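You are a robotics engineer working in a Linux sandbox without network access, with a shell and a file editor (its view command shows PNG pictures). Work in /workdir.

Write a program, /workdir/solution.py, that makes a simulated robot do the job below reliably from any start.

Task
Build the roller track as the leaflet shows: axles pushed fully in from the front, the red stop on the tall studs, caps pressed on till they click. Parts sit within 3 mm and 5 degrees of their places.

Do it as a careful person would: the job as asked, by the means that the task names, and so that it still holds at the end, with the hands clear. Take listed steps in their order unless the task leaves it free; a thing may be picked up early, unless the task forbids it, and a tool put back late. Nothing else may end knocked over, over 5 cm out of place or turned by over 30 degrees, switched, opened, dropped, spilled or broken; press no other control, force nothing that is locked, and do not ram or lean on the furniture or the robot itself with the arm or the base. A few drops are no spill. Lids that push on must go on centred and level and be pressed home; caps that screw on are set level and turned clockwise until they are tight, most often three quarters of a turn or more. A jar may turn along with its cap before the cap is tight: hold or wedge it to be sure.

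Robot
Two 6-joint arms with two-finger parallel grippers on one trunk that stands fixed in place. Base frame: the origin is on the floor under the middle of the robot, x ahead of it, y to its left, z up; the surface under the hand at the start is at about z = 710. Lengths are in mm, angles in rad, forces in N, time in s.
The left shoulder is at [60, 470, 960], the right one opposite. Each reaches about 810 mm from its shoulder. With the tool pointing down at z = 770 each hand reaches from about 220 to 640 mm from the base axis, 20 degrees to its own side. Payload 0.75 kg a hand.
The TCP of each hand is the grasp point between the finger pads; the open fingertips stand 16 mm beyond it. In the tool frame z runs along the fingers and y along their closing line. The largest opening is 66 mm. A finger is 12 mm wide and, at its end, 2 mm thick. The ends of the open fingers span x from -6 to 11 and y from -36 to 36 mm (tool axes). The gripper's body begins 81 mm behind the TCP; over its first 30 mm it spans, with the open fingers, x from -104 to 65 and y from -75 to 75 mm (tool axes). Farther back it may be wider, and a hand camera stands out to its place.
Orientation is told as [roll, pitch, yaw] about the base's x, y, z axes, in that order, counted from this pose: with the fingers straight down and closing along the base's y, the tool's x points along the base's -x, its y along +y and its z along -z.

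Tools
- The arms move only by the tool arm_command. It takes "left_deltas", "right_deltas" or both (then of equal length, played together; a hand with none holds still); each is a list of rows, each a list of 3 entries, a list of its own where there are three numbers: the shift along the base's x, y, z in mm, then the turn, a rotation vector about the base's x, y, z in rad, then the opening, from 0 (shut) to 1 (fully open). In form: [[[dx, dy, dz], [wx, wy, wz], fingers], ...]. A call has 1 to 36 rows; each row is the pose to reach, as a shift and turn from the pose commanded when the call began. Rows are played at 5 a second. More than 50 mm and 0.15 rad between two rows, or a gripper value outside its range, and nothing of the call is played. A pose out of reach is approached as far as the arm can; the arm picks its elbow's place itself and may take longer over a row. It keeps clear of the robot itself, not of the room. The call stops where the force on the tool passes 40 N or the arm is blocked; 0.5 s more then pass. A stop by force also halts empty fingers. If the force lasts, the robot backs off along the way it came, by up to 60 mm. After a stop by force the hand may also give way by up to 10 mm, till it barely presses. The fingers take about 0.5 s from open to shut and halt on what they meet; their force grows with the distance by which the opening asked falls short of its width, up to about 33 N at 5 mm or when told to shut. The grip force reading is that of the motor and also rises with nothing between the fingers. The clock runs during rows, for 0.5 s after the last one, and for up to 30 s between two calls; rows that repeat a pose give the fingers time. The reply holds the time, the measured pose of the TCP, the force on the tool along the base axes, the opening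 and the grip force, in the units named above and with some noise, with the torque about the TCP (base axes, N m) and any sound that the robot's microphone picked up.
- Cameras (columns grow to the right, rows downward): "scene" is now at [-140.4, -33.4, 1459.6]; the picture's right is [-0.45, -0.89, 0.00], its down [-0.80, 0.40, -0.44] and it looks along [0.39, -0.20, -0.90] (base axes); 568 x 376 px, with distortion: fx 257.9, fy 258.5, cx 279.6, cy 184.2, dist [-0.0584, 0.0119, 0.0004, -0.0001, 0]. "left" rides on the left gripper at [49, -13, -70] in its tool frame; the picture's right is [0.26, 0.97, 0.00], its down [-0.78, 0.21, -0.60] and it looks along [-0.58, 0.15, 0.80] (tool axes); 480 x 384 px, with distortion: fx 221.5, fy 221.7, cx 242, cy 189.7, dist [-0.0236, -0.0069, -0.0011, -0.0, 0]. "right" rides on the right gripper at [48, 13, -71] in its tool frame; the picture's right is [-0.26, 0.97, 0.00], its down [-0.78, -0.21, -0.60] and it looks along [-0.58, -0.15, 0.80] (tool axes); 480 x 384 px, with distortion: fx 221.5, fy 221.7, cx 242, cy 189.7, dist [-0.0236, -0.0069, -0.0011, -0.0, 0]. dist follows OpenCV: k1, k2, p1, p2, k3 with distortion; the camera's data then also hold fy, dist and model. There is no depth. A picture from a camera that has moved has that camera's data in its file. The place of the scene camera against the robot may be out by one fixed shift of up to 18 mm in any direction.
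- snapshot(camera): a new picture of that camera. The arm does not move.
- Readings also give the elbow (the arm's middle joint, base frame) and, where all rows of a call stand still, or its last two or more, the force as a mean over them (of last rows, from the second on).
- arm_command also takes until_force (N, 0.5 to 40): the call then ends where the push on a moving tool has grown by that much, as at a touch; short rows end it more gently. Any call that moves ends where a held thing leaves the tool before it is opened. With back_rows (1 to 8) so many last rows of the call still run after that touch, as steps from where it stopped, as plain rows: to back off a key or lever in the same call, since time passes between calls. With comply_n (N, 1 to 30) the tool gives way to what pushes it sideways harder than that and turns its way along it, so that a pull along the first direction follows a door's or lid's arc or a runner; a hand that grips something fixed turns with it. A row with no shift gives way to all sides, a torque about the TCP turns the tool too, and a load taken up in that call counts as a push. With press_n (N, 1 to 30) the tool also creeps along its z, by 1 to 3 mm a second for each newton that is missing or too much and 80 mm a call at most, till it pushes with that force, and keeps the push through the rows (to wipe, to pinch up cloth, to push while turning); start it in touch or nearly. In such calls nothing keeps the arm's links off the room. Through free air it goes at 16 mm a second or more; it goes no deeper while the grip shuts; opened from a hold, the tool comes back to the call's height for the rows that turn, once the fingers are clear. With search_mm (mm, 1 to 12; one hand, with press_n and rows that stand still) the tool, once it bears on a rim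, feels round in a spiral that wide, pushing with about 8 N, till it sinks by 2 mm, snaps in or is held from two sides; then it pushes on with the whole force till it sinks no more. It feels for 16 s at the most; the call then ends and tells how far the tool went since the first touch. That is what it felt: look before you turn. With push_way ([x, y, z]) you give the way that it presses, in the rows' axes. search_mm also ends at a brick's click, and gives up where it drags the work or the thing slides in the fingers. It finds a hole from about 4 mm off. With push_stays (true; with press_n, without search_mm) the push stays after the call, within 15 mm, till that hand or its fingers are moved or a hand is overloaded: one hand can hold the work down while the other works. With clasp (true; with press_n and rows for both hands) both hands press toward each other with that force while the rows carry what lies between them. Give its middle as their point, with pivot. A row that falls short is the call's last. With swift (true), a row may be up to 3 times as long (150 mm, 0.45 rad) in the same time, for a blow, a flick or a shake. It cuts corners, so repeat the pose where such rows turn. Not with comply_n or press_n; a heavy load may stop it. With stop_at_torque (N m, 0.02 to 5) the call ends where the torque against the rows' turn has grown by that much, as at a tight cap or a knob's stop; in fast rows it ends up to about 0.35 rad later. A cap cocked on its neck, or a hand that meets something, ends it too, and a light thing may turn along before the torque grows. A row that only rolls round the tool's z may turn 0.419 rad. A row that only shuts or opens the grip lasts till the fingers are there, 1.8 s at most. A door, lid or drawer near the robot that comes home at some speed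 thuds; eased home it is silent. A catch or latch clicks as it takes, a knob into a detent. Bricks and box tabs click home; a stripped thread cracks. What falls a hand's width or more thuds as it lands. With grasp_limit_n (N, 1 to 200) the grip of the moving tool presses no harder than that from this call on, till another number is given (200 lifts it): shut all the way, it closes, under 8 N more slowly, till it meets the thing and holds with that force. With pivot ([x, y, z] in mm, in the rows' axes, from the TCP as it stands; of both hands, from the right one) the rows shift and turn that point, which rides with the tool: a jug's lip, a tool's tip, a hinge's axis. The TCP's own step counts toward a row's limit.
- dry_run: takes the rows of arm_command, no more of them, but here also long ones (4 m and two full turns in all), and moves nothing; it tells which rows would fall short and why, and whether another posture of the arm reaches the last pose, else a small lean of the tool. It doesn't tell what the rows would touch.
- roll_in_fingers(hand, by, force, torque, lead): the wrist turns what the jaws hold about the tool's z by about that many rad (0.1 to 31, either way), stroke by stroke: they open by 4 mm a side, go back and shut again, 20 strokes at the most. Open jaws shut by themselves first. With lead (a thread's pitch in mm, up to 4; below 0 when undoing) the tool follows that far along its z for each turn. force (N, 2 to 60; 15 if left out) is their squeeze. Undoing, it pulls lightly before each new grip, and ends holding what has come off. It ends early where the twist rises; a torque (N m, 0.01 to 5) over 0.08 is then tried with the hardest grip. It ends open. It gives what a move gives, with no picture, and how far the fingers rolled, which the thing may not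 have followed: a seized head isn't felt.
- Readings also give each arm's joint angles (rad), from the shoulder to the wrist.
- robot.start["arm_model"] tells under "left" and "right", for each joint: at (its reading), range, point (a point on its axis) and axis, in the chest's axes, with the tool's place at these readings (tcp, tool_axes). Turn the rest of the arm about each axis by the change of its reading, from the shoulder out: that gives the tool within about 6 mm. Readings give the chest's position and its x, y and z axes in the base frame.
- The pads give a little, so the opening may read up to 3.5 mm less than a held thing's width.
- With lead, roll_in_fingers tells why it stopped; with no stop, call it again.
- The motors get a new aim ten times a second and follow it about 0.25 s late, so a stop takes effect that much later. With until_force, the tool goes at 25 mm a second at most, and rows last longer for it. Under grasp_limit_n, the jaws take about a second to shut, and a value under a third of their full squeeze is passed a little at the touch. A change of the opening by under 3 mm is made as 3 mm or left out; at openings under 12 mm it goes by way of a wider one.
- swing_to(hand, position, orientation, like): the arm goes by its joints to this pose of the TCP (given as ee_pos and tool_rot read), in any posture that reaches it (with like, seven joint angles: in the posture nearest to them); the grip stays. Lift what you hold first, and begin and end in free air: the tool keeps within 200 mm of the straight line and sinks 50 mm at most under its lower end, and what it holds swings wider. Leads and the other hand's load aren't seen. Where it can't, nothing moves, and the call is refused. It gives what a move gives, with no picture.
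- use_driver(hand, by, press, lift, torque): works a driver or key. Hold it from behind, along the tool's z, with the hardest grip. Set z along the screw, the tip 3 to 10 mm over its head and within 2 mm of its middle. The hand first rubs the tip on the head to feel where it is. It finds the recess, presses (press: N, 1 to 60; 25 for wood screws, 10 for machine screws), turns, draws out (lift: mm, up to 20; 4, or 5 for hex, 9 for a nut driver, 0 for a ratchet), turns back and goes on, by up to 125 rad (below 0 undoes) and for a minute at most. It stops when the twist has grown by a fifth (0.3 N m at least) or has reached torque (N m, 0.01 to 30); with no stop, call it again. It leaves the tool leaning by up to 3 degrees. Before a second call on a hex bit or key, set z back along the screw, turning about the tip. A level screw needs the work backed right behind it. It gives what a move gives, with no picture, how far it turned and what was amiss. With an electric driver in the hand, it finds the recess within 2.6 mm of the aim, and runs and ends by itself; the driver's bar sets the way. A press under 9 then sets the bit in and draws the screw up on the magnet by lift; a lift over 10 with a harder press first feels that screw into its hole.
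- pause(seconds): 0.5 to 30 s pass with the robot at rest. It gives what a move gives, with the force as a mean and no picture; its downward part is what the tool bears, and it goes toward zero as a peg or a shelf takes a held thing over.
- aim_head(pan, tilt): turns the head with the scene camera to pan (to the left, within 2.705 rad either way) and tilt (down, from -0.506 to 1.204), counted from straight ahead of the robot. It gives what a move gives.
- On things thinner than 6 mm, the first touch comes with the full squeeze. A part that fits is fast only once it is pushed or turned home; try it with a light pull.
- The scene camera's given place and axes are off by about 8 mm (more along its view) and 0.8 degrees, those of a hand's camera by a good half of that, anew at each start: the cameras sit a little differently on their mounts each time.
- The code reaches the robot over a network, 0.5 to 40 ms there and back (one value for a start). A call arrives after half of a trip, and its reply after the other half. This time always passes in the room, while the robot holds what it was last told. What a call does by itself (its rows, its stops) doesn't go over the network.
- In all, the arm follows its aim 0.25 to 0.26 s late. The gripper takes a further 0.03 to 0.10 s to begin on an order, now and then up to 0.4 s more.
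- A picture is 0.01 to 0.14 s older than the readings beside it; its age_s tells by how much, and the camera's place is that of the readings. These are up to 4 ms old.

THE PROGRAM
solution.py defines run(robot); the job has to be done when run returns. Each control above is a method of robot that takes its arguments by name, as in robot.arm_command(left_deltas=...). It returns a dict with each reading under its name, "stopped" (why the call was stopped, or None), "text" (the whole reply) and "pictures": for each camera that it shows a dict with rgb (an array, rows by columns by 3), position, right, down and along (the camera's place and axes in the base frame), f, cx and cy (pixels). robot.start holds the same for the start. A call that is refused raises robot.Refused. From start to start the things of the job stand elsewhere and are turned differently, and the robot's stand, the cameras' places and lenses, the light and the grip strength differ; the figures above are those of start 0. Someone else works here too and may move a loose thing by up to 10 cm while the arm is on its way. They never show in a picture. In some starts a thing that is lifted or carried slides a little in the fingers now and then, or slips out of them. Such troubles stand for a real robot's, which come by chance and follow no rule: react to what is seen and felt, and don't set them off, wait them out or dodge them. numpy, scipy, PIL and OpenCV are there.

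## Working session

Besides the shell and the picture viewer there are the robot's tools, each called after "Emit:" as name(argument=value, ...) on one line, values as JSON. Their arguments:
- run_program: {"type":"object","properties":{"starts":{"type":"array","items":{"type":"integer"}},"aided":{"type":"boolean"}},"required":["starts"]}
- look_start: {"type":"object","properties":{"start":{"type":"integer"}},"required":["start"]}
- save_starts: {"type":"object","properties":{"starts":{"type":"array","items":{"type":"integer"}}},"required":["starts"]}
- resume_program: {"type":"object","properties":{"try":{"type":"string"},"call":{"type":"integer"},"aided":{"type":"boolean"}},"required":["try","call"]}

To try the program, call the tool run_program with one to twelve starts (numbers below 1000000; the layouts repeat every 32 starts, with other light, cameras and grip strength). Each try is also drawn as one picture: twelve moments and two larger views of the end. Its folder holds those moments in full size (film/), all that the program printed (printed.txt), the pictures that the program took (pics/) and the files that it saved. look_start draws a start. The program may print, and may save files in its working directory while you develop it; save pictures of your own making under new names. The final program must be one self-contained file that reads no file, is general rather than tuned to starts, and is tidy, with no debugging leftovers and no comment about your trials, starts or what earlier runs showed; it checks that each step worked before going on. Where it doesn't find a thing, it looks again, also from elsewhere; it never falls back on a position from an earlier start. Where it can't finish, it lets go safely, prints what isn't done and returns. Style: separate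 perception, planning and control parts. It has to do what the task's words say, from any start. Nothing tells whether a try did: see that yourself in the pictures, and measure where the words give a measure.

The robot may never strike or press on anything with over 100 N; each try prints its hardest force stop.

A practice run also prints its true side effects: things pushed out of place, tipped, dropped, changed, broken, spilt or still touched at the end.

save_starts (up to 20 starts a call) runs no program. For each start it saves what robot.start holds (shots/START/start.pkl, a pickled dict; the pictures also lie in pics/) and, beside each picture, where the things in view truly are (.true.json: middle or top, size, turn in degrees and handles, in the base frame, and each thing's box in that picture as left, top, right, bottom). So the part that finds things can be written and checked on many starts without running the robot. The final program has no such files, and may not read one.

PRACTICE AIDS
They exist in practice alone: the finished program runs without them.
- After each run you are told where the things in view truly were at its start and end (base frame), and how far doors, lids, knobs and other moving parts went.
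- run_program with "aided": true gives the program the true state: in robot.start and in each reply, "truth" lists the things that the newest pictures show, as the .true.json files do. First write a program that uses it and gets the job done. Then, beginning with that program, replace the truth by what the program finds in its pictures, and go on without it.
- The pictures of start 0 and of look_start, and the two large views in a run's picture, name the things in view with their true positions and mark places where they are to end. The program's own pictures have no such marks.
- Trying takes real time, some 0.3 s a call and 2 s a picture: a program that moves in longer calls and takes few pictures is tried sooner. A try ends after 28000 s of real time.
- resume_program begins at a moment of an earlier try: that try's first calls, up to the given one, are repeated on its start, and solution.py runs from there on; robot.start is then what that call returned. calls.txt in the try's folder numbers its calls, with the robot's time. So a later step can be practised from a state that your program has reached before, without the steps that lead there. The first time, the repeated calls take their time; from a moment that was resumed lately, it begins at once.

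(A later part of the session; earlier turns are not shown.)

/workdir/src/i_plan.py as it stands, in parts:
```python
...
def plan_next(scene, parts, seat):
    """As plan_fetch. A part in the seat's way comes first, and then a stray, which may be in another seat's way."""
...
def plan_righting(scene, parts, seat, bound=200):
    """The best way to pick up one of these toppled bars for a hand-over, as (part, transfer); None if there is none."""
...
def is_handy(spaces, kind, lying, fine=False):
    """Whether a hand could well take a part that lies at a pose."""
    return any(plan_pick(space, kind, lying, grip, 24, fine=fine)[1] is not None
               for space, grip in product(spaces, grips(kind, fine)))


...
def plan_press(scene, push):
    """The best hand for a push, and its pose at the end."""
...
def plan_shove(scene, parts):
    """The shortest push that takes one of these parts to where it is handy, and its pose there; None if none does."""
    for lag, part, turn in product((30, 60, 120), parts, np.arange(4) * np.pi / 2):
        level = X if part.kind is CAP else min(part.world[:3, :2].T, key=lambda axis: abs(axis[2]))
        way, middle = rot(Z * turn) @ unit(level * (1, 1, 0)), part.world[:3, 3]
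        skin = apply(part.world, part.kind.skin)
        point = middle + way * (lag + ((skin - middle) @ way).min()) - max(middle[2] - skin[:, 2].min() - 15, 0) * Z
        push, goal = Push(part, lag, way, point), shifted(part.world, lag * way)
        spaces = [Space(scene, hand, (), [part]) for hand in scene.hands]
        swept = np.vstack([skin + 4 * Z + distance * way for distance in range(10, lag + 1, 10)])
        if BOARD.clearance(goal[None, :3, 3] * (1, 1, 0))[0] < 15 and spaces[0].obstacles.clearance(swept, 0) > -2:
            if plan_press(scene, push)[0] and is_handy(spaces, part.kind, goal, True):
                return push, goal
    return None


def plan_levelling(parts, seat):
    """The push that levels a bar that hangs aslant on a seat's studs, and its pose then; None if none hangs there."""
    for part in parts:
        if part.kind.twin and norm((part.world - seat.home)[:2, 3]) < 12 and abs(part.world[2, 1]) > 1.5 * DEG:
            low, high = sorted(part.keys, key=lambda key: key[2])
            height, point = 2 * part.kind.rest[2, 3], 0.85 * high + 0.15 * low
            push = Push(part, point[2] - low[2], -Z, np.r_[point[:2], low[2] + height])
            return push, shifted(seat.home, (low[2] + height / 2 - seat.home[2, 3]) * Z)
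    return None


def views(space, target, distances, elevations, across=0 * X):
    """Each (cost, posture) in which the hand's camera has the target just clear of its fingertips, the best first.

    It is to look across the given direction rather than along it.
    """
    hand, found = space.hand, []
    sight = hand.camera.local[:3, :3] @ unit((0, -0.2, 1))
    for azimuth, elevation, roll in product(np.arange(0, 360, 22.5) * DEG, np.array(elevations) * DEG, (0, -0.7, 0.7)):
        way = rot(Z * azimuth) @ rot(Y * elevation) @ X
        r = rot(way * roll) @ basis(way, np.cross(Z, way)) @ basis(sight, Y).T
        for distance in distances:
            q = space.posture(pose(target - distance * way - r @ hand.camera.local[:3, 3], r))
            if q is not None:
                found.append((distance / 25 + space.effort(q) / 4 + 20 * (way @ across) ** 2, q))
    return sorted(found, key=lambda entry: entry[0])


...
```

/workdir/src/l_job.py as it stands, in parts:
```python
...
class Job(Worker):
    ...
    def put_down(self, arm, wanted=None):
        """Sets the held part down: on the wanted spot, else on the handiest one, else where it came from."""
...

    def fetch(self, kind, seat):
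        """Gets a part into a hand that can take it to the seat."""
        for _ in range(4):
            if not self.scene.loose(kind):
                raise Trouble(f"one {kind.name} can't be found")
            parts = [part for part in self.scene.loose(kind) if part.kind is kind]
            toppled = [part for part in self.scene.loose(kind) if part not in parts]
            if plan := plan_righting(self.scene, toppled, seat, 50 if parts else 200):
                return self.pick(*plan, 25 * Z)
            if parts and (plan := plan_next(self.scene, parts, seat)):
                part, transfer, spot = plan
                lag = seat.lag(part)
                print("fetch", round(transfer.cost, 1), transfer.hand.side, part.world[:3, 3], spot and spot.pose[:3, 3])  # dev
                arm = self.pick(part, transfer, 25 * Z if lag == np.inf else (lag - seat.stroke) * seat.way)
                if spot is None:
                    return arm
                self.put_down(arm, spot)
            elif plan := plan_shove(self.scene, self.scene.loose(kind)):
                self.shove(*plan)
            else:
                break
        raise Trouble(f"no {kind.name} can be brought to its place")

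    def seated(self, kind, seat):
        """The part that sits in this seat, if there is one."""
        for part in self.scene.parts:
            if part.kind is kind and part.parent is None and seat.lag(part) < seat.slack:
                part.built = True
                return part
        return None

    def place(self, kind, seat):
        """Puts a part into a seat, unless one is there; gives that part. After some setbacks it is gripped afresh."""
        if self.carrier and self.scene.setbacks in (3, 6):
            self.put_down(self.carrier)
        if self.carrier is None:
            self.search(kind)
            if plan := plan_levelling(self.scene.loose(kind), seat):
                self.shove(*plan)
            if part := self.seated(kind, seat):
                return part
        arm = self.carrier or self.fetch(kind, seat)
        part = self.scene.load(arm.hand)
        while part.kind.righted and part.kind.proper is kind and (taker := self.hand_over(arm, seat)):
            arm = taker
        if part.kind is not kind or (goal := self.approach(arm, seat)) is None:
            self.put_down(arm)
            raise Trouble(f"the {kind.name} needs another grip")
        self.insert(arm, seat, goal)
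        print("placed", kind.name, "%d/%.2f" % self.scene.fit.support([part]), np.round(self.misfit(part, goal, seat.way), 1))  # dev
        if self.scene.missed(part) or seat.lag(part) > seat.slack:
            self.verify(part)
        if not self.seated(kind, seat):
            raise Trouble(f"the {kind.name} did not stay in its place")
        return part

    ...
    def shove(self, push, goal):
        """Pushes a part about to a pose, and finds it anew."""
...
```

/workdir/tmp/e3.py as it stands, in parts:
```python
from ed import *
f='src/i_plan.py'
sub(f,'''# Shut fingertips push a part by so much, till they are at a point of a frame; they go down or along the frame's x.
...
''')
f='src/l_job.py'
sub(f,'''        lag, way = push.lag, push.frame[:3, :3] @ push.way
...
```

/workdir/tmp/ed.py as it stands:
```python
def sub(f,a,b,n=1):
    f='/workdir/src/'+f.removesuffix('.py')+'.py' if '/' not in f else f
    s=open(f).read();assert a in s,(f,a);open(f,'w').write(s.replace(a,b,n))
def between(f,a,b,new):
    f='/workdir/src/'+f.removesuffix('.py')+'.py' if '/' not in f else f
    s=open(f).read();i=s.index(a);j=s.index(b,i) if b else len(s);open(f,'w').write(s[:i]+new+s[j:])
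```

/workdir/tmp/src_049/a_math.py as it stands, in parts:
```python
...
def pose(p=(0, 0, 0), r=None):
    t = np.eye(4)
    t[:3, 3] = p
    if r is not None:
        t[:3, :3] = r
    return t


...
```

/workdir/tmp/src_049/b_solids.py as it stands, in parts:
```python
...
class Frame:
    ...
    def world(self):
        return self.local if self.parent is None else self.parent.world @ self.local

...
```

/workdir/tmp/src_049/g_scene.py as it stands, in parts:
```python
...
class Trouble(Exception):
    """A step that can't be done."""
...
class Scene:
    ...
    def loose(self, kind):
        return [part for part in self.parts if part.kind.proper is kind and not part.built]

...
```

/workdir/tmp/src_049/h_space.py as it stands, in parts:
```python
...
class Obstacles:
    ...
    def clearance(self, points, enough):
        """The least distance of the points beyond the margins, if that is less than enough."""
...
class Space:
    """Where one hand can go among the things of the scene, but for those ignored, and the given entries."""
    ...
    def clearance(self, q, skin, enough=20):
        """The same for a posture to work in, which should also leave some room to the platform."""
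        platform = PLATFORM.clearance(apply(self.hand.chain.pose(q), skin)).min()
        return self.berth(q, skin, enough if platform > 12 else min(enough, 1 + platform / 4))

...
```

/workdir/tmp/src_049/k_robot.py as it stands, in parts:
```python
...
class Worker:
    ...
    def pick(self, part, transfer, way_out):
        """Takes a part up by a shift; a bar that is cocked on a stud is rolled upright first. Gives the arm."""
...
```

Emit:
resume_program(try="runs/051_start401", call=70)

```text
start 401: the program ran to its end; ended at 312 s after 150 calls; force stops 4, the hardest at 47 N; side effects: none; picture: runs/052_start401/film.png
truly, at the start (base frame, mm): blue side rail middle [258.0, -155.0, 743.0], turned -90.0 degrees; blue side rail middle [306.0, -155.0, 743.0], turned -90.0 degrees; orange roller middle [289.0, 161.0, 737.0], turned -90.0 degrees; headed axle middle [304.0, -370.0, 734.0], turned -90.0 degrees; orange roller middle [289.0, 103.0, 737.0], turned -90.0 degrees; headed axle middle [304.0, -420.0, 734.0], turned -90.0 degrees; orange roller middle [289.0, 45.0, 737.0], turned -90.0 degrees; headed axle middle [304.0, -470.0, 734.0], turned -90.0 degrees; orange roller middle [401.0, 161.0, 737.0], turned -90.0 degrees; headed axle middle [456.0, -370.0, 734.0], turned -90.0 degrees; orange roller middle [401.0, 103.0, 737.0], turned -90.0 degrees; headed axle middle [456.0, -420.0, 734.0], turned -90.0 degrees; orange roller middle [401.0, 45.0, 737.0], turned -90.0 degrees; headed axle middle [456.0, -470.0, 734.0], turned -90.0 degrees; red end stop middle [521.0, -155.0, 733.0], turned -90.0 degrees; yellow stud cap middle [483.0, 154.0, 730.0], turned 116.0 degrees
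truly, at the end (base frame, mm): blue side rail middle [328.0, -159.0, 764.0], turned -99.0 degrees; blue side rail middle [448.0, -158.0, 755.0], turned -83.0 degrees; orange roller middle [289.0, 161.0, 737.0], turned -90.0 degrees; headed axle middle [304.0, -369.0, 734.0], turned -90.0 degrees; orange roller middle [289.0, 103.0, 737.0], turned -90.0 degrees; headed axle middle [304.0, -419.0, 734.0], turned -90.0 degrees; orange roller middle [289.0, 45.0, 737.0], turned -90.0 degrees; headed axle middle [304.0, -469.0, 734.0], turned -90.0 degrees; orange roller middle [401.0, 161.0, 737.0], turned -90.0 degrees; headed axle middle [456.0, -370.0, 734.0], turned -90.0 degrees; orange roller middle [401.0, 103.0, 737.0], turned -90.0 degrees; headed axle middle [456.0, -420.0, 734.0], turned -90.0 degrees; orange roller middle [401.0, 45.0, 737.0], turned -90.0 degrees; headed axle middle [456.0, -470.0, 734.0], turned -90.0 degrees; red end stop middle [522.0, -155.0, 733.0], turned -90.0 degrees; yellow stud cap middle [483.0, 154.0, 730.0], turned 116.0 degrees
FAILED 3 the rail is no longer where it was
```

Emit:
resume_program(try="runs/051_start403", call=21)

```text
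start 403: the program ran to its end; ended at 255 s after 89 calls; force stops 0; side effects: none; picture: runs/053_start403/film.png
truly, at the start (base frame, mm): blue side rail middle [359.0, -105.0, 743.0], turned -90.0 degrees; blue side rail middle [317.0, -22.0, 743.0], turned 91.0 degrees; orange roller middle [389.0, 211.0, 737.0], turned -90.0 degrees; headed axle middle [404.0, -319.0, 734.0], turned -90.0 degrees; orange roller middle [389.0, 153.0, 737.0], turned -90.0 degrees; headed axle middle [404.0, -369.0, 734.0], turned -90.0 degrees; orange roller middle [389.0, 95.0, 737.0], turned -90.0 degrees; headed axle middle [404.0, -419.0, 734.0], turned -90.0 degrees; orange roller middle [501.0, 211.0, 737.0], turned -90.0 degrees; headed axle middle [556.0, -319.0, 734.0], turned -90.0 degrees; orange roller middle [501.0, 153.0, 737.0], turned -90.0 degrees; headed axle middle [556.0, -369.0, 734.0], turned -90.0 degrees; orange roller middle [501.0, 95.0, 737.0], turned -90.0 degrees; headed axle middle [556.0, -419.0, 734.0], turned -90.0 degrees; red end stop middle [622.0, -105.0, 733.0], turned -90.0 degrees; yellow stud cap middle [581.0, 230.0, 730.0], turned 175.0 degrees
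truly, at the end (base frame, mm): blue side rail middle [359.0, -105.0, 743.0], turned -90.0 degrees; blue side rail middle [378.0, -38.0, 759.0], turned 92.0 degrees; orange roller middle [389.0, 211.0, 737.0], turned -90.0 degrees; headed axle middle [404.0, -319.0, 734.0], turned -90.0 degrees; orange roller middle [389.0, 153.0, 737.0], turned -90.0 degrees; headed axle middle [404.0, -369.0, 734.0], turned -90.0 degrees; orange roller middle [389.0, 95.0, 737.0], turned -90.0 degrees; headed axle middle [404.0, -419.0, 734.0], turned -90.0 degrees; orange roller middle [501.0, 211.0, 737.0], turned -90.0 degrees; headed axle middle [556.0, -319.0, 734.0], turned -90.0 degrees; orange roller middle [501.0, 153.0, 737.0], turned -90.0 degrees; headed axle middle [556.0, -369.0, 734.0], turned -90.0 degrees; orange roller middle [501.0, 95.0, 737.0], turned -90.0 degrees; headed axle middle [556.0, -419.0, 734.0], turned -90.0 degrees; red end stop middle [622.0, -105.0, 733.0], turned -90.0 degrees; yellow stud cap middle [581.0, 230.0, 730.0], turned 175.0 degrees
FAILED 2 the hand is kept from the rail
```

Emit:
resume_program(try="runs/051_start386", call=80)

```text
start 386: the program ran to its end; ended at 235 s after 39 calls; force stops 0; side effects: none; picture: runs/054_start386/film.png
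truly, at the start (base frame, mm): blue side rail middle [258.0, -255.0, 743.0], turned -90.0 degrees; blue side rail middle [306.0, -255.0, 743.0], turned -90.0 degrees; orange roller middle [289.0, 61.0, 737.0], turned -90.0 degrees; headed axle middle [304.0, -470.0, 734.0], turned -90.0 degrees; orange roller middle [289.0, 3.0, 737.0], turned -90.0 degrees; headed axle middle [304.0, -520.0, 734.0], turned -90.0 degrees; orange roller middle [288.0, -55.0, 737.0], turned -90.0 degrees; headed axle middle [304.0, -570.0, 734.0], turned -90.0 degrees; orange roller middle [401.0, 61.0, 737.0], turned -90.0 degrees; headed axle middle [456.0, -470.0, 734.0], turned -90.0 degrees; orange roller middle [401.0, 3.0, 737.0], turned -90.0 degrees; headed axle middle [456.0, -520.0, 734.0], turned -90.0 degrees; orange roller middle [400.0, -55.0, 737.0], turned -90.0 degrees; headed axle middle [456.0, -570.0, 734.0], turned -90.0 degrees; red end stop middle [521.0, -255.0, 733.0], turned -90.0 degrees; yellow stud cap middle [492.0, 81.0, 730.0], turned 31.0 degrees
truly, at the end (base frame, mm): blue side rail middle [251.0, -250.0, 729.0], turned -90.0 degrees; blue side rail middle [466.0, -256.0, 755.0], turned -90.0 degrees; orange roller middle [289.0, 61.0, 737.0], turned -90.0 degrees; headed axle middle [304.0, -470.0, 734.0], turned -90.0 degrees; orange roller middle [288.0, 3.0, 737.0], turned -90.0 degrees; headed axle middle [304.0, -520.0, 734.0], turned -90.0 degrees; orange roller middle [288.0, -55.0, 737.0], turned -90.0 degrees; headed axle middle [304.0, -570.0, 734.0], turned -90.0 degrees; orange roller middle [401.0, 61.0, 737.0], turned -90.0 degrees; headed axle middle [456.0, -470.0, 734.0], turned -90.0 degrees; orange roller middle [400.0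, 3.0, 737.0], turned -90.0 degrees; headed axle middle [456.0, -520.0, 734.0], turned -90.0 degrees; orange roller middle [400.0, -55.0, 737.0], turned -90.0 degrees; headed axle middle [456.0, -570.0, 734.0], turned -90.0 degrees; red end stop middle [521.0, -255.0, 733.0], turned -90.0 degrees; yellow stud cap middle [492.0, 81.0, 730.0], turned 31.0 degrees
FAILED 3 no clear way was found
```

```bash
cd /workdir; for r in 052_start401 053_start403 054_start386; do echo == $r; grep -v "  move\| look " runs/$r/log.txt | cut -c1-170 | head -48; done
```

```text
== 052_start401
  70   88.6 resumed /workdir/runs/051_start401/ck/0070.pkl
  70   88.6 === step 3 rail [-48]
  70   88.6 fetch 5.1 right [-160.1   -0.2   21.3] None
  73   97.9 target rail 191/1.00 [-0.   0.2  0.1]
  75   99.1 target rail 200/0.98 [-0.1  0.3  0.1]
  78  101.3 close 195/0.96 [ 0.1 -0.5  6.1]
  80  102.4 close 200/0.96 [ 0.5 -0.8 -0.1]
  83  104.5 approach 2.5
  84  107.2 DROPPED rail 9 9 [-47.9  -1.4 120.7]
  86  109.1 TROUBLE 0 the rail slipped out of the fingers
  89  113.0 review 679 0.55
  89  113.0 seek rail 14 [-12.9 -48.4  21.4] [-0.2  0.2  2. ] 0.55 171/0.68 1
  89  113.0 seek rail 14 [-25.8 -32.7  33.6] [-0.3 -0.3  4.9] 0.61 245/0.26 1
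  89  113.0 seek rail 14 [-37.   15.8  77.2] [ -3.9 -16.3   0.7] 0.8 215/0.54 0.8
  89  113.0 seek rail 14 [-32.8  -5.9  65.9] [ -5.2 -11.9  -0.1] 0.85 256/0.59 0.8
  89  113.0 seek rail 14 [-47.6   2.3  89.5] [-5.5 -1.7 -0.5] 0.9 278/0.53 0.8
  89  113.0 seek rail 42.0 [-12.2 -75.1   7.7] [ 0.6 -0.2  2.4] 0.6 183/0.62 1
  89  113.0 seek rail 42.0 [-24.2 120.9  18.6] [0.  0.2 1.7] 0.55 122/0.84 1
  89  113.0 seek rail 42.0 [-21.9  53.9  18.6] [  4.9 -56.9   1.7] 0.75 120/0.75 0.8
  89  113.0 seek rail 42.0 [-17.7 -36.9  18.2] [  2.4 -26.4   2.5] 0.87 129/0.58 0.8
  89  113.0 seek rail 42.0 [-38.6  -3.7  79.8] [-3.4 76.5 -2.4] 0.84 223/0.63 0.8
  89  113.0 seek rail 14 [-48.4   1.7  89.9] [-4.4 -0.1 -0.1] 0.79 292/1.00 0.9
  91  118.6 review 606 0.74
  93  124.6 review 654 0.53
  93  124.6 seek rail 14 [-25.3 -15.9  21.3] [ 0.9 -0.   7.8] 0.86 369/0.12 1
  93  124.6 seek rail 14 [-44.9  48.8  33.5] [-1.2 -0.3  0.8] 1.14 635/0.10 1
  93  124.6 seek rail 14 [-48.1   1.5  89.7] [-4.2 -0.1 -0.1] 1.95 748/0.98 0.8
  93  124.6 seek rail 14 [-48.1   1.5  89.7] [-4.3 -0.1 -0.1] 2.24 748/0.98 0.8
  93  124.6 seek rail 14 [-48.1   1.5  89.7] [-4.2 -0.1 -0.1] 2.28 750/0.98 0.8
  93  124.6 seek rail 42.0 [-18.3 -11.    7.6] [ 0.3 -0.9  0.1] 1.02 395/0.14 1
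  93  124.6 seek rail 42.0 [-20.3 -17.9  18.8] [-0.5 -0.1  1.8] 1.26 534/0.35 1
  93  124.6 seek rail 42.0 [-22.4  -3.1  22.7] [-3.5 -1.9  0.6] 1.38 618/0.30 0.8
  93  124.6 seek rail 42.0 [-28.   -1.2  44.3] [-7.5 41.7 -3.1] 1.53 680/0.20 0.8
  93  124.6 seek rail 42.0 [-30.2  10.   47.4] [-5.  45.9 -1.7] 1.61 691/0.21 0.8
  93  124.6 seek rail 14 [-48.1   1.5  89.7] [-4.3 -0.1 -0.1] 2.28 749/0.98 0.9
  93  124.6 choose [(371, 14, 1, 0), (312, 14, 1, 0), (303, 14, 1, 0), (-131, 14, 4, 42), (-136, 42, -2, -47)]
  93  124.6 choose [(318, 14, 1, 0), (208, 14, -1, 0), (198, 14, 1, 0), (179, 14, 5, 0), (177, 14, 43, 0)]
  93  124.6 rail [-48.1   1.5  89.7] 747 0.98
  93  124.6 shove rail 18.041332716319197 [-48.1   1.5  89.7] [-48.    0.   79.1]
 101  141.7 STOPPED arm_command stopped in row 5 (right hand): the force on the tool passed its limit at 45 N (the readings are from after the stop); the commanded pose i
 101  141.7 TEXT arm_command stops so far: 1, the hardest at 45 N
 101  141.7 TEXT arm_command stopped in row 5 (right hand): the force on the tool passed its limit at 45 N (the readings are from after the stop); the commanded pose is n
 101  141.7 TROUBLE 1 the right arm was stopped: stopped in row 5 (right hand): the force on the tool passed its limit at 45 N (the readings are from after the stop); the
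 102  142.9 TEXT arm_command stops so far: 1, the hardest at 45 N
 103  144.0 TEXT arm_command stops so far: 1, the hardest at 45 N
 104  144.9 TEXT arm_command stops so far: 1, the hardest at 45 N
 105  147.6 TEXT arm_command stops so far: 1, the hardest at 45 N
 106  148.3 TEXT swing_to stops so far: 1, the hardest at 45 N
== 053_start403
  21   41.3 resumed /workdir/runs/051_start403/ck/0021.pkl
  21   41.3 === step 2 rail [48]
  21   41.3 fetch 10.7 right [-202.    83.3   20.3] None
  24   47.8 target rail 136/0.97 [ 0.2 -0.   0.1]
  26   48.9 target rail 144/0.99 [ 0.2 -0.3 -0.1]
  29   51.0 close 176/0.56 [-1.2 -4.3  4.1]
  31   52.0 close 193/0.70 [-0.4 -0.9 -1.2]
  34   54.1 approach 8.2
  35   56.4 DROPPED rail 7 17 [-143.3   76.1  109.6]
  37   59.0 TROUBLE 0 the rail slipped out of the fingers
  40   63.9 review 376 0.94
  40   63.9 seek rail 14 [-122.2  158.7   21.2] [-0.1 -0.2 -3.1] 0.36 186/0.41 1
  40   63.9 seek rail 14 [ 123.4 -303.2   40.4] [13.6 12.  38.1] 0.89 22/0.50 0.8
  40   63.9 seek rail 14 [-126.5   77.8   18.3] [ 4.9 12.4  2.1] 0.67 151/0.77 0.8
  40   63.9 seek rail 14 [  89.1 -259.1   57.2] [15.5  7.5 37.8] 0.99 15/0.07 0.8
  40   63.9 seek rail 14 [ 120.9 -294.7   73.3] [ 1.4 15.5 38.1] 0.85 18/0.33 0.8
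  40   63.9 seek rail 42.0 [-127.8   77.8   23.1] [ -0.5 -33.   -1.6] 0.72 78/0.55 0.8
  40   63.9 seek rail 42.0 [-134.7   76.7   26.8] [  4.8 -11.4   0.9] 0.72 156/0.45 0.8
  40   63.9 seek rail 42.0 [-152.6   82.8   46.1] [-14.5 -42.   -8.2] 0.58 71/0.41 0.8
  40   63.9 seek rail 14 [-141.1   75.4   37.1] [ 5.9 -0.1  2.2] 0.68 159/0.90 0.9
  44   78.4 review 528 0.94
  46   84.0 review 760 0.95
  46   84.0 seek rail 14 [-140.3   76.    21.3] [-0.7  0.3  2. ] 1.17 443/0.28 1
  46   84.0 seek rail 14 [ 128.8 -312.    37.2] [14.  11.5 37.6] 0.88 21/0.67 0.8
  46   84.0 seek rail 14 [-141.8   91.    39. ] [ 6.  -0.3  2.3] 1.94 560/0.71 0.8
  46   84.0 seek rail 14 [-141.2   75.5   37.4] [ 6.  -0.2  2.3] 2.15 504/0.94 0.8
  46   84.0 seek rail 14 [-141.2   75.5   37.4] [ 6.  -0.2  2.3] 2.04 505/0.94 0.8
  46   84.0 seek rail 42.0 [-146.3   95.4    8.1] [-0.2 -0.3 -1. ] 0.58 419/0.26 1
  46   84.0 seek rail 42.0 [-141.8   90.9   39.1] [  6.5 -90.2  -2.8] 1.61 569/0.70 0.8
  46   84.0 seek rail 42.0 [-154.1   69.    48.6] [ 6.1 -4.8  2.1] 1.25 471/0.43 0.8
  46   84.0 seek rail 42.0 [-152.9   38.5   45.6] [ 5.8 -5.7  1.9] 1.18 420/0.40 0.8
  46   84.0 seek rail 14 [-141.2   75.5   37.4] [ 6.  -0.2  2.3] 2.15 503/0.94 0.9
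  46   84.0 choose [(236, 14, 76, 0), (196, 14, 76, 0), (192, 14, 76, 0), (-89, 42, 72, 24), (-118, 42, 71, -49)]
  46   84.0 choose [(202, 14, 76, 0), (132, 14, 75, 0), (105, 14, 80, 0), (93, 14, 73, 0), (85, 14, 72, 0)]
  46   84.0 rail [-141.2   75.5   37.4] 506 0.93
  46   84.0 fetch 72.9 right [-141.2   75.5   37.4] [-112.    0.   21.]
  48  106.8 target rail 145/1.00 [0.2 0.6 0. ]
  50  108.0 target rail 157/1.00 [0.1 0.7 0. ]
  53  110.1 close 167/0.99 [ 6.8 -1.  17.5]
  53  110.1 TROUBLE 1 the hand is kept from the rail
  56  117.9 fetch 69.9 right [-141.2   76.2   37.3] [-112.  -45.   21.]
  58  133.2 target rail 145/1.00 [0.3 0.4 0.1]
  60  134.3 target rail 157/1.00 [0.1 0.6 0. ]
  63  136.3 close 162/1.00 [ 6.  -3.3 17. ]
  63  136.3 TROUBLE 2 the hand is kept from the rail
  64  138.7 fetch 79.4 left [-141.3   76.9   37.2] [-112.    0.   21.]
  67  158.9 target rail 247/0.89 [ 0.6 -0.5  0.4]
  69  160.0 target rail 236/0.92 [ 0.7 -0.5  0.5]
== 054_start386
  80  105.2 resumed /workdir/runs/051_start386/ck/0080.pkl
  80  105.2 === step 3 rail [-48]
  80  105.2 fetch 6.0 right [-160.5   -0.1   20.9] None
  83  115.7 target rail 105/0.98 [0.2 0.5 0. ]
  85  116.8 target rail 194/1.00 [0.2 0.4 0.2]
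  88  119.0 close 190/0.99 [0.2 1.2 5.7]
  90  119.9 close 187/0.99 [0.8 1.4 0. ]
  93  122.1 approach 3.3
  94  123.5 DROPPED rail 2 9 [-138.5    4.7   60.1]
  96  125.3 TROUBLE 0 the rail slipped out of the fingers
  99  129.2 review 372 0.97
  99  129.2 seek rail 14 [-160.5   13.9   20.5] [-0.4 -0.   0.1] 0.7 219/0.48 1
  99  129.2 seek rail 14 [-167.9    4.2    6.5] [ 0.1 90.1  0.4] 1.14 146/0.83 0.8
  99  129.2 seek rail 14 [-157.6    8.8   13.3] [ 4.3 -3.5  1. ] 0.99 147/0.74 0.8
  99  129.2 seek rail 14 [-164.7   24.8   49.9] [-14.8 -18.5  -0.9] 0.87 203/0.50 0.8
  99  129.2 seek rail 42.0 [-167.9    4.4    6.9] [ 0.2 -0.1  0.2] 1.12 173/0.87 1
  99  129.2 seek rail 42.0 [-167.9    4.2    6.5] [0.3 0.2 0.2] 1.16 149/0.82 0.8
  99  129.2 seek rail 42.0 [-167.9    4.3    6.5] [0.3 0.2 0.2] 1.16 148/0.82 0.8
  99  129.2 seek rail 42.0 [-167.9    4.3    6.5] [0.3 0.2 0.2] 1.11 149/0.82 0.8
  99  129.2 seek rail 14 [-159.5   10.5   13.3] [1.5 2.2 0.5] 0.85 122/0.85 0.9
 101  137.0 review 429 0.81
 104  148.6 review 129 0.93
 104  148.6 seek rail 14 [-159.2   14.1   20.1] [0.2 0.4 1.3] 1.54 664/0.11 1
 104  148.6 seek rail 14 [-167.7    4.8    7.4] [  0.2 -89.8  -0.1] 2.35 674/0.89 0.8
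 104  148.6 seek rail 14 [-157.1   37.4   24.7] [ -0.3 -12.5   0.1] 1.73 735/0.35 0.8
 104  148.6 seek rail 14 [-159.3   35.2   30.2] [  1.3 -17.1   0.1] 1.75 755/0.36 0.8
 104  148.6 seek rail 42.0 [-167.7   66.5    7.6] [-0.2 -0.4  0.1] 2.15 589/0.64 1
 104  148.6 seek rail 42.0 [-167.7    4.6    7.4] [0.3 0.1 0.1] 2.84 697/0.75 0.8
 104  148.6 seek rail 42.0 [-167.7    4.6    7.4] [0.3 0.1 0.1] 2.84 697/0.75 0.8
 104  148.6 seek rail 42.0 [-167.7    4.6    7.4] [0.3 0.  0.1] 2.67 697/0.75 0.8
 104  148.6 seek rail 14 [-159.5   10.4    8. ] [-1.9 10.  -1.1] 1.94 430/0.33 0.9
 104  148.6 choose [(149, 42, 5, 0), (90, 42, 5, 0), (88, 42, 5, 0), (75, 42, 7, -29), (56, 42, 5, -15)]
 104  148.6 choose [(251, 42, 5, 0), (177, 42, 47, 0), (155, 42, -37, 0), (91, 42, 5, 0), (57, 42, 6, 0)]
 104  148.6 rail [-167.7    4.6    7.2] 668 0.9
 107  175.1 TROUBLE 1 no clear way was found
 110  186.4 TROUBLE 2 no clear way was found
 111  195.9 TROUBLE 3 no clear way was found
 112  205.6 TROUBLE 4 no clear way was found
 115  217.1 TROUBLE 5 no clear way was found
 116  225.3 TROUBLE 6 no clear way was found
 117  233.0 TROUBLE 7 no clear way was found
 117  233.0 FAILED 3 no clear way was found
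 119  234.7 === retire None
 119  234.7 end cpu 75 ['VmHWM:\t  178908 kB\n']
```

```bash
cd /workdir && export PYTHONPATH=$PYTHONPATH:tmp:dev && grep -v "seek\|TEXT" runs/052_start401/log.txt | awk '$1>=93' | cut -c1-200 | head -50
```

```text
  93  124.6 look 0.26s kit 1189/0.66 r [-0.  -0.6  0.9  0.3  0.1  0.1]
  93  124.6 review 654 0.53
  93  124.6 choose [(371, 14, 1, 0), (312, 14, 1, 0), (303, 14, 1, 0), (-131, 14, 4, 42), (-136, 42, -2, -47)]
  93  124.6 choose [(318, 14, 1, 0), (208, 14, -1, 0), (198, 14, 1, 0), (179, 14, 5, 0), (177, 14, 43, 0)]
  93  124.6 rail [-48.1   1.5  89.7] 747 0.98
  93  124.6 shove rail 18.041332716319197 [-48.1   1.5  89.7] [-48.    0.   79.1]
  95  138.4   move r 6 miss [ 0.6  0.6  0.5  0.1 -0.1 -0.1] q [ 0.5  0.  -2.1 -0.  -0.3  3. ] F [3.9, 3.4, -1.3] w 0.0
  97  138.4 look 0.30s kit 1329/0.91 l [-0.4  0.8  2.6  0.   0.   0. ] r [-0.3 -0.4 -0.   0.2  0.   0.1]
  98  139.7   move r 2 miss [ 0.7 -0.   0.1 -0.1 -0.2  0.2] q [ 0.6  0.3 -0.9 -4.1 -1.4 -1.1] F [1.9, 0.2, 2.3] w 0.0
 100  139.7 look 0.23s kit 1254/0.91 l [ 0.1 -0.2  0.6  0.1  0.  -0. ] r [ 0.1 -0.4 -0.3 -0.   0.1 -0.1]
 101  141.7 STOPPED arm_command stopped in row 5 (right hand): the force on the tool passed its limit at 45 N (the readings are from after the stop); the commanded pose is now the measured one
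 101  141.7 TROUBLE 1 the right arm was stopped: stopped in row 5 (right hand): the force on the tool passed its limit at 45 N (the readings are from after the stop); the commanded pose is now the mea
 102  142.9   move r 3 miss [ 1.6  1.2  6.2  0.5 -0.4  0.2] q [ -1.2 -10.5  -8.4   3.5   8.9  -6.3] F [0.2, 0.0, -3.1] w 0.0
 104  144.9   move l 1 miss [-0.2  0.8 -1.7  0.2  0.4  0. ] q [-2.   4.5  1.  -0.3  2.2 -1.2] F [-4.0, 2.0, -2.2] w 65.9
 105  147.6   move r 10 miss [ 2.8  0.9  5.1  0.6 -0.7 -0. ] q [ -4.6  -2.6 -14.8   8.3   3.4  -5.9] F [2.7, 1.9, 0.8] w 65.9
 106  148.3 shove rail 18.42134020619072 [-48.3   0.8  89.9] [-48.    0.   79.1]
 108  152.6   move r 10 miss [-0.1  0.5  0.4 -0.1 -0.  -0.3] q [ 2.1  0.1 -1.5 -2.   1.7  8.7] F [-3.9, -2.1, 0.6] w 0.0
 110  152.6 look 0.34s kit 1322/0.80 l [-0.4 -0.3  0.4  0.   0.  -0.1] r [-2.4 -1.1 -1.2  0.2 -0.9  0.1]
 111  154.0   move r 2 miss [-0.4  0.6  0.4  0.  -0.1 -0. ] q [ 1.9 -1.6  0.9 -0.2 -0.9  2.4] F [-4.0, -2.4, -0.9] w 0.0
 113  154.0 look 0.24s kit 1267/0.79 l [ 0.2 -0.2  0.3  0.   0.   0. ] r [ 0.1 -0.  -0.1 -0.   0.  -0. ]
 114  156.0 STOPPED arm_command stopped in row 5 (right hand): the force on the tool passed its limit at 47 N (the readings are from after the stop); the commanded pose is now the measured one
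 114  156.0 TROUBLE 2 the right arm was stopped: stopped in row 5 (right hand): the force on the tool passed its limit at 47 N (the readings are from after the stop); the commanded pose is now the mea
 115  157.2   move r 3 miss [ 4.1  0.2  5.7  0.5 -0.9  0.1] q [-4.7 -9.8 -7.2 -1.4 -1.  -5.7] F [-0.8, 0.4, -2.3] w 0.0
 116  158.3 shove rail 18.265823408961396 [-47.5   1.   89.9] [-48.    0.   79.3]
 118  161.6   move r 5 miss [ 4.2  0.6  6.7  0.1 -1.3  0.1] q [  1.3 -12.3  -7.8 -13.8   0.2   7.6] F [0.5, 0.9, 2.3] w 0.0
 121  162.3 look 0.28s kit 1265/0.81 l [ 0.4 -0.4  0.4  0.  -0.  -0. ] r [-1.1  1.4  0.1 -0.2 -1.   0.1]
 122  163.6   move r 2 miss [-0.2 -0.1 -0.  -0.1  0.   0.1] q [ 1.1  0.7 -0.9 -2.1  2.3  0.6] F [0.4, 1.4, 2.6] w 0.0
 124  163.6 look 0.23s kit 1215/0.80 l [-0.1 -0.   0.3  0.   0.   0. ] r [ 0.6 -0.1 -0.  -0.  -0.1 -0.1]
 125  165.6 STOPPED arm_command stopped in row 5 (right hand): the force on the tool passed its limit at 47 N (the readings are from after the stop); the commanded pose is now the measured one
 125  165.6 TROUBLE 3 the right arm was stopped: stopped in row 5 (right hand): the force on the tool passed its limit at 47 N (the readings are from after the stop); the commanded pose is now the mea
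 126  166.7   move r 3 miss [ 2.1  0.2  4.9  0.4 -0.3 -0.1] q [-3.8 -7.4 -7.9  2.8  7.3 -3.2] F [-0.2, 0.7, -3.7] w 0.0
 127  167.9 shove rail 18.43896008295117 [-46.8   1.   90.1] [-48.    0.   79.3]
 129  171.0   move r 4 miss [ 2.3  1.3  6.5  0.6 -0.4 -0.1] q [ -3.3 -11.7  -8.9   7.2   6.7  -8.3] F [3.9, 2.8, -1.6] w 0.0
 132  171.7 look 0.29s kit 1275/0.78 l [ 0.4  0.8  0.1  0.1 -0.   0. ] r [-0.4 -1.2 -0.5  0.2 -0.7  0.1]
 133  173.2   move r 3 miss [-0.1  0.7 -0.4  0.2  0.   0.2] q [ 0.2  0.3  0.9  2.8 -4.3 -4.5] F [-3.1, -2.3, 1.0] w 0.0
 135  173.2 look 0.22s kit 1170/0.77 l [-0.2 -0.1 -0.1  0.1  0.1  0. ] r [ 0.7  0.1  0.4  0.1 -0.1 -0. ]
 136  174.9   move r 5 miss [ 3.7  1.5 16.7  0.6 -1.7  0.7] q [  1.6 -40.6  -3.6 -10.1  12.9  -7.6] F [-8.6, -7.4, 33.1] w 0.0
 137  176.3   move r 4 miss [ 0.   0.7 -1.1 -0.1  0.2  0.1] q [ 0.2  4.7 -3.3  3.5  1.7 -4.8] F [0.5, 0.0, -3.7] w 0.0
 139  180.7   move r 12 miss [-0.1 -0.9 -0.8 -0.1  0.   0. ] q [-1.2 -0.1  3.1 -0.6 -1.1 -1.9] F [-3.3, -3.1, -0.3] w 65.9
 140  180.7 look 0.23s kit 970/0.61 r [ 1.6  2.   0.2  0.1 -0.1 -0.3]
 140  180.7 review 510 0.44
 141  188.0   move r 19 miss [ 0.8 -0.4 -0.2 -0.   0.1  0.1] q [-2.   2.3 -3.   0.2  2.1 -3.1] F [-5.1, -3.9, -1.7] w 65.9
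 142  188.0 look 0.20s kit 979/0.63 r [ 1.4  0.   0.7 -0.3 -0.   0. ]
 142  188.0 review 460 0.47
 143  193.9   move r 24 miss [-0.3  1.2  0.   0.   0.1  0.1] q [ 1.8  2.5 -3.6  1.5  1.8  0. ] F [3.7, 4.3, -0.8] w 65.9
 144  193.9 look 0.23s kit 1048/0.65 r [ 1.4  0.4  0.9  0.1 -0.1 -0. ]
 144  193.9 review 473 0.46
 144  193.9 choose [(357, 14, 1, -10), (297, 14, 1, -10), (294, 14, 1, -10), (-123, 42, 2, 22), (-153, 42, -11, -35)]
 144  193.9 choose [(309, 14, 1, -10), (174, 14, 1, 10), (160, 14, -41, -10), (152, 14, 43, -10), (127, 14, -6, -10)]
 144  193.9 rail [-45.3   1.3  88.7] 659 1.0
```

```bash
cd /workdir && export PYTHONPATH=$PYTHONPATH:tmp:dev && cat > tmp/e4.py <<'EOF'
from ed import *
f='src/i_plan.py'
between(f,'def plan_levelling(','def views(','')
sub(f,'''    """The shortest push that takes one of these parts to where it is handy, and its pose there; None if none does."""
''','''    """If none of these parts is handy: the shortest push that makes one so, and its pose then. Else None."""
    spaces = {part: [Space(scene, hand, (), [part]) for hand in scene.hands] for part in parts}
    if any(is_handy(spaces[part], part.kind, part.world, True) for part in parts):
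        return None
''')
sub(f,'''        spaces = [Space(scene, hand, (), [part]) for hand in scene.hands]
        swept = np.vstack([skin + 4 * Z + distance * way for distance in range(10, lag + 1, 10)])
        if BOARD.clearance(goal[None, :3, 3] * (1, 1, 0))[0] < 15 and spaces[0].obstacles.clearance(swept, 0) > -2:
            if plan_press(scene, push)[0] and is_handy(spaces, part.kind, goal, True):
''','''        swept = np.vstack([skin + 4 * Z + distance * way for distance in range(10, lag + 1, 10)])
        on_board = BOARD.clearance(goal[None, :3, 3] * (1, 1, 0))[0] < 15
        if on_board and spaces[part][0].obstacles.clearance(swept, 0) > -2:
            if plan_press(scene, push)[0] and is_handy(spaces[part], part.kind, goal, True):
''')
f='src/l_job.py'
sub(f,'''            if plan := plan_levelling(self.scene.loose(kind), seat):
                self.shove(*plan)
''','')
between(f,'    def fetch(','    def seated(','''    def fetch(self, kind, seat):
        """Gets a part into a hand that can take it to the seat. After setbacks, one that lies badly is shoved first."""
        if self.scene.setbacks > 1 and (plan := plan_shove(self.scene, self.scene.loose(kind))):
            self.shove(*plan)
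        for _ in range(4):
            if not self.scene.loose(kind):
                raise Trouble(f"one {kind.name} can't be found")
            parts = [part for part in self.scene.loose(kind) if part.kind is kind]
            toppled = [part for part in self.scene.loose(kind) if part not in parts]
            if plan := plan_righting(self.scene, toppled, seat, 50 if parts else 200):
                return self.pick(*plan, 25 * Z)
            if not parts or (plan := plan_next(self.scene, parts, seat)) is None:
                break
            part, transfer, spot = plan
            lag = seat.lag(part)
            print("fetch", round(transfer.cost, 1), transfer.hand.side, part.world[:3, 3], spot and spot.pose[:3, 3])  # dev
            arm = self.pick(part, transfer, 25 * Z if lag == np.inf else (lag - seat.stroke) * seat.way)
            if spot is None:
                return arm
            self.put_down(arm, spot)
        raise Trouble(f"no {kind.name} can be brought to its place")

''')
EOF
python3 tmp/e4.py; grep -n "def loose" -A4 src/g_scene.py; grep -n "def whim" -A5 src/g_scene.py; grep -v "  move\| look \|seek\|target\|close" runs/053_start403/log.txt | cut -c1-170 | tail -22
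```

```text
152:    def loose(self, kind):
153-        return [part for part in self.parts if part.kind.proper is kind and not part.built]
154-
155-    def built(self, kind):
156-        return [part for part in self.parts if part.kind is kind and part.built]
148:    def whim(self):
149-        """A cost drawn by chance, so that a step that has failed is planned differently."""
150-        return self.random.uniform(0, 3 * min(self.setbacks, 3))
151-
152-    def loose(self, kind):
153-        return [part for part in self.parts if part.kind.proper is kind and not part.built]
  44   78.4 review 528 0.94
  46   84.0 review 760 0.95
  46   84.0 choose [(236, 14, 76, 0), (196, 14, 76, 0), (192, 14, 76, 0), (-89, 42, 72, 24), (-118, 42, 71, -49)]
  46   84.0 choose [(202, 14, 76, 0), (132, 14, 75, 0), (105, 14, 80, 0), (93, 14, 73, 0), (85, 14, 72, 0)]
  46   84.0 rail [-141.2   75.5   37.4] 506 0.93
  46   84.0 fetch 72.9 right [-141.2   75.5   37.4] [-112.    0.   21.]
  53  110.1 TROUBLE 1 the hand is kept from the rail
  56  117.9 fetch 69.9 right [-141.2   76.2   37.3] [-112.  -45.   21.]
  63  136.3 TROUBLE 2 the hand is kept from the rail
  64  138.7 fetch 79.4 left [-141.3   76.9   37.2] [-112.    0.   21.]
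  72  162.2 TROUBLE 3 the hand is kept from the rail
  73  164.5 fetch 62.0 right [-140.8   76.3   37.8] [-112.  -45.   21.]
  81  188.9 TROUBLE 4 the hand is kept from the rail
  84  197.1 fetch 66.8 right [-141.    71.    37.3] [-112.    0.   21.]
  91  213.2 TROUBLE 5 the hand is kept from the rail
  92  215.1 fetch 79.5 right [-141.2   66.9   36.5] [-112.  -45.   21.]
  99  229.9 TROUBLE 6 the hand is kept from the rail
 100  231.9 fetch 81.8 right [-141.1   67.6   36.4] [-112.    0.   21.]
 107  247.4 TROUBLE 7 the hand is kept from the rail
 107  247.4 FAILED 2 the hand is kept from the rail
 110  255.4 === retire None
 110  255.4 end cpu 90 ['VmHWM:\t  181764 kB\n']
```

Emit:
resume_program(try="runs/051_start403", call=21)

```text
start 403: the program ran to its end; ended at 183 s after 31 calls; force stops 0; side effects: none; picture: runs/055_start403/film.png
truly, at the start (base frame, mm): blue side rail middle [359.0, -105.0, 743.0], turned -90.0 degrees; blue side rail middle [317.0, -22.0, 743.0], turned 91.0 degrees; orange roller middle [389.0, 211.0, 737.0], turned -90.0 degrees; headed axle middle [404.0, -319.0, 734.0], turned -90.0 degrees; orange roller middle [389.0, 153.0, 737.0], turned -90.0 degrees; headed axle middle [404.0, -369.0, 734.0], turned -90.0 degrees; orange roller middle [389.0, 95.0, 737.0], turned -90.0 degrees; headed axle middle [404.0, -419.0, 734.0], turned -90.0 degrees; orange roller middle [501.0, 211.0, 737.0], turned -90.0 degrees; headed axle middle [556.0, -319.0, 734.0], turned -90.0 degrees; orange roller middle [501.0, 153.0, 737.0], turned -90.0 degrees; headed axle middle [556.0, -369.0, 734.0], turned -90.0 degrees; orange roller middle [501.0, 95.0, 737.0], turned -90.0 degrees; headed axle middle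 [556.0, -419.0, 734.0], turned -90.0 degrees; red end stop middle [622.0, -105.0, 733.0], turned -90.0 degrees; yellow stud cap middle [581.0, 230.0, 730.0], turned 175.0 degrees
truly, at the end (base frame, mm): blue side rail middle [359.0, -105.0, 743.0], turned -90.0 degrees; blue side rail middle [377.0, -29.0, 760.0], turned 93.0 degrees; orange roller middle [389.0, 211.0, 737.0], turned -90.0 degrees; headed axle middle [404.0, -319.0, 734.0], turned -90.0 degrees; orange roller middle [389.0, 153.0, 737.0], turned -90.0 degrees; headed axle middle [404.0, -369.0, 734.0], turned -90.0 degrees; orange roller middle [389.0, 95.0, 737.0], turned -90.0 degrees; headed axle middle [404.0, -419.0, 734.0], turned -90.0 degrees; orange roller middle [501.0, 211.0, 737.0], turned -90.0 degrees; headed axle middle [556.0, -319.0, 734.0], turned -90.0 degrees; orange roller middle [501.0, 153.0, 737.0], turned -90.0 degrees; headed axle middle [556.0, -369.0, 734.0], turned -90.0 degrees; orange roller middle [501.0, 95.0, 737.0], turned -90.0 degrees; headed axle middle [556.0, -419.0, 734.0], turned -90.0 degrees; red end stop middle [622.0, -105.0, 733.0], turned -90.0 degrees; yellow stud cap middle [581.0, 230.0, 730.0], turned 175.0 degrees
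FAILED 2 no rail can be brought to its place
```

Emit:
resume_program(try="runs/051_start386", call=80)

```text
start 386: the program ran to its end; ended at 326 s after 118 calls; force stops 0; side effects: none; picture: runs/056_start386/film.png
truly, at the start (base frame, mm): blue side rail middle [258.0, -255.0, 743.0], turned -90.0 degrees; blue side rail middle [306.0, -255.0, 743.0], turned -90.0 degrees; orange roller middle [289.0, 61.0, 737.0], turned -90.0 degrees; headed axle middle [304.0, -470.0, 734.0], turned -90.0 degrees; orange roller middle [289.0, 3.0, 737.0], turned -90.0 degrees; headed axle middle [304.0, -520.0, 734.0], turned -90.0 degrees; orange roller middle [288.0, -55.0, 737.0], turned -90.0 degrees; headed axle middle [304.0, -570.0, 734.0], turned -90.0 degrees; orange roller middle [401.0, 61.0, 737.0], turned -90.0 degrees; headed axle middle [456.0, -470.0, 734.0], turned -90.0 degrees; orange roller middle [401.0, 3.0, 737.0], turned -90.0 degrees; headed axle middle [456.0, -520.0, 734.0], turned -90.0 degrees; orange roller middle [400.0, -55.0, 737.0], turned -90.0 degrees; headed axle middle [456.0, -570.0, 734.0], turned -90.0 degrees; red end stop middle [521.0, -255.0, 733.0], turned -90.0 degrees; yellow stud cap middle [492.0, 81.0, 730.0], turned 31.0 degrees
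truly, at the end (base frame, mm): blue side rail middle [370.0, -256.0, 755.0], turned 90.0 degrees; blue side rail middle [467.0, -256.0, 755.0], turned -90.0 degrees; orange roller middle [289.0, 61.0, 737.0], turned -90.0 degrees; headed axle middle [304.0, -470.0, 734.0], turned -90.0 degrees; orange roller middle [289.0, 3.0, 737.0], turned -90.0 degrees; headed axle middle [304.0, -520.0, 734.0], turned -90.0 degrees; orange roller middle [288.0, -55.0, 737.0], turned -90.0 degrees; headed axle middle [304.0, -570.0, 734.0], turned -90.0 degrees; orange roller middle [401.0, 61.0, 737.0], turned -90.0 degrees; headed axle middle [456.0, -470.0, 734.0], turned -90.0 degrees; orange roller middle [401.0, 3.0, 737.0], turned -90.0 degrees; headed axle middle [456.0, -520.0, 734.0], turned -90.0 degrees; orange roller middle [400.0, -55.0, 737.0], turned -90.0 degrees; headed axle middle [456.0, -570.0, 734.0], turned -90.0 degrees; red end stop middle [521.0, -255.0, 733.0], turned -90.0 degrees; yellow stud cap middle [492.0, 81.0, 730.0], turned 31.0 degrees
```

Emit:
resume_program(try="runs/051_start389", call=455)

```text
start 389: the program ran to its end; ended at 894 s after 135 calls; force stops 0; side effects: none; picture: runs/057_start389/film.png
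truly, at the start (base frame, mm): blue side rail middle [309.0, -105.0, 743.0], turned -90.0 degrees; blue side rail middle [357.0, -105.0, 743.0], turned -90.0 degrees; orange roller middle [339.0, 211.0, 737.0], turned -90.0 degrees; headed axle middle [354.0, -319.0, 734.0], turned -90.0 degrees; orange roller middle [339.0, 153.0, 737.0], turned -90.0 degrees; headed axle middle [354.0, -369.0, 734.0], turned -90.0 degrees; orange roller middle [339.0, 95.0, 737.0], turned -90.0 degrees; headed axle middle [354.0, -419.0, 734.0], turned -90.0 degrees; orange roller middle [451.0, 211.0, 737.0], turned -90.0 degrees; headed axle middle [506.0, -319.0, 734.0], turned -90.0 degrees; orange roller middle [451.0, 153.0, 737.0], turned -90.0 degrees; headed axle middle [506.0, -369.0, 734.0], turned -90.0 degrees; orange roller middle [451.0, 95.0, 737.0], turned -90.0 degrees; headed axle middle [506.0, -419.0, 734.0], turned -90.0 degrees; red end stop middle [562.0, -120.0, 733.0], turned 92.0 degrees; yellow stud cap middle [540.0, 203.0, 730.0], turned -17.0 degrees
truly, at the end (base frame, mm): blue side rail middle [420.0, -105.0, 755.0], turned -90.0 degrees; blue side rail middle [517.0, -105.0, 755.0], turned -90.0 degrees; orange roller middle [468.0, -209.0, 762.0], turned -90.0 degrees; headed axle middle [354.0, -320.0, 734.0], turned -90.0 degrees; orange roller middle [469.0, -43.0, 763.0], turned -90.0 degrees; headed axle middle [354.0, -370.0, 734.0], turned -90.0 degrees; orange roller middle [467.0, -1.0, 762.0], turned 90.0 degrees; headed axle middle [354.0, -420.0, 734.0], turned -90.0 degrees; orange roller middle [469.0, -169.0, 763.0], turned -90.0 degrees; headed axle middle [506.0, -320.0, 734.0], turned -90.0 degrees; orange roller middle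 [469.0, -127.0, 762.0], turned -90.0 degrees; headed axle middle [506.0, -370.0, 734.0], turned -90.0 degrees; orange roller middle [468.0, -85.0, 763.0], turned -90.0 degrees; headed axle middle [506.0, -420.0, 734.0], turned -90.0 degrees; red end stop middle [562.0, -120.0, 733.0], turned 92.0 degrees; yellow stud cap middle [540.0, 203.0, 730.0], turned -17.0 degrees
```

```bash
cd /workdir; for r in 055_start403 056_start386 057_start389; do echo == $r; grep -v "  move\| look \|seek\|target\|close\|review\|choose\|keys" runs/$r/log.txt | cut -c1-150 | head -36; done
```

```text
== 055_start403
  21   41.3 resumed /workdir/runs/051_start403/ck/0021.pkl
  21   41.3 === step 2 rail [48]
  21   41.3 fetch 10.7 right [-202.    83.3   20.3] None
  34   54.2 approach 8.9
  35   56.6 DROPPED rail 7 17 [-142.6   75.9  111.3]
  37   59.1 TROUBLE 0 the rail slipped out of the fingers
  46   84.8 rail [-141.7   76.4   37.4] 490 0.93
  46   84.8 TROUBLE 1 no rail can be brought to its place
  48  120.0 TROUBLE 2 no rail can be brought to its place
  48  120.0 TROUBLE 3 no rail can be brought to its place
  48  120.0 TROUBLE 4 no rail can be brought to its place
  50  151.6 TROUBLE 5 no rail can be brought to its place
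  50  151.6 TROUBLE 6 no rail can be brought to its place
  50  151.6 TROUBLE 7 no rail can be brought to its place
  50  151.6 FAILED 2 no rail can be brought to its place
  52  183.2 === retire None
  52  183.2 end cpu 268 ['VmHWM:\t  182188 kB\n']
== 056_start386
  80  105.2 resumed /workdir/runs/051_start386/ck/0080.pkl
  80  105.2 === step 3 rail [-48]
  80  105.2 fetch 6.0 right [-160.5   -0.1   20.9] None
  93  122.0 approach 2.6
  94  123.5 DROPPED rail 2 9 [-136.8    4.5   60.3]
  96  125.4 TROUBLE 0 the rail slipped out of the fingers
 104  149.0 rail [-166.6    4.2    7.1] 674 0.92
 104  149.0 TROUBLE 1 no rail can be brought to its place
 107  175.6 shove rail 30 [-166.6    4.2    7.1] [-136.6    4.2    7.1]
 124  220.5 rail [-136.5    5.7    6.6] 694 0.95
 137  251.6 hand over left 6.3 [-50.4 253.9 230. ] [ 96.1   6.6 -26.8] [  0.  -56.   11.3] [ 0.   2.3 14.8]
 159  275.2 approach 3.6
 195  313.0 placed rail 262/0.92 [-0.5  0.8]
 196  314.3 == checkpoint rail; resume call 196 cpu 66
 198  326.0 === retire None
 198  326.0 end cpu 67 ['VmHWM:\t  184512 kB\n']
== 057_start389
 455  631.7 resumed /workdir/runs/051_start389/ck/0455.pkl
 455  631.7 === step 8 roller [63.]
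 455  631.7 TROUBLE 0 no roller can be brought to its place
 456  662.8 TROUBLE 1 no roller can be brought to its place
 460  710.2 shove roller 30 [-130.2  258.2   15. ] [-160.2  258.4   15. ]
 480  744.4 roller [-168.5  258.5   15. ] 193 0.94
 480  744.4 fetch 1.3 left [-168.5  258.5   15. ] [-129.5  316.    15. ]
 492  775.2 approach 2.3
 507  790.6 fetch 10.0 left [-128.3  316.6   14.4] None
 520  809.3 approach 8.7
 544  840.3 placed roller 170/0.99 [0.7 0.8]
 545  841.7 == checkpoint roller; resume call 545 cpu 113
 545  841.7 === step 9 roller [105.]
 545  841.7 fetch 3.5 left [-130.9  227.8   15. ] None
 558  858.1 approach 2.9
 587  882.6 placed roller 128/0.97 [-0.4  1.3]
 588  884.0 == checkpoint roller; resume call 588 cpu 120
 590  893.7 === retire None
 590  893.7 end cpu 120 ['VmHWM:\t  163120 kB\n']
```

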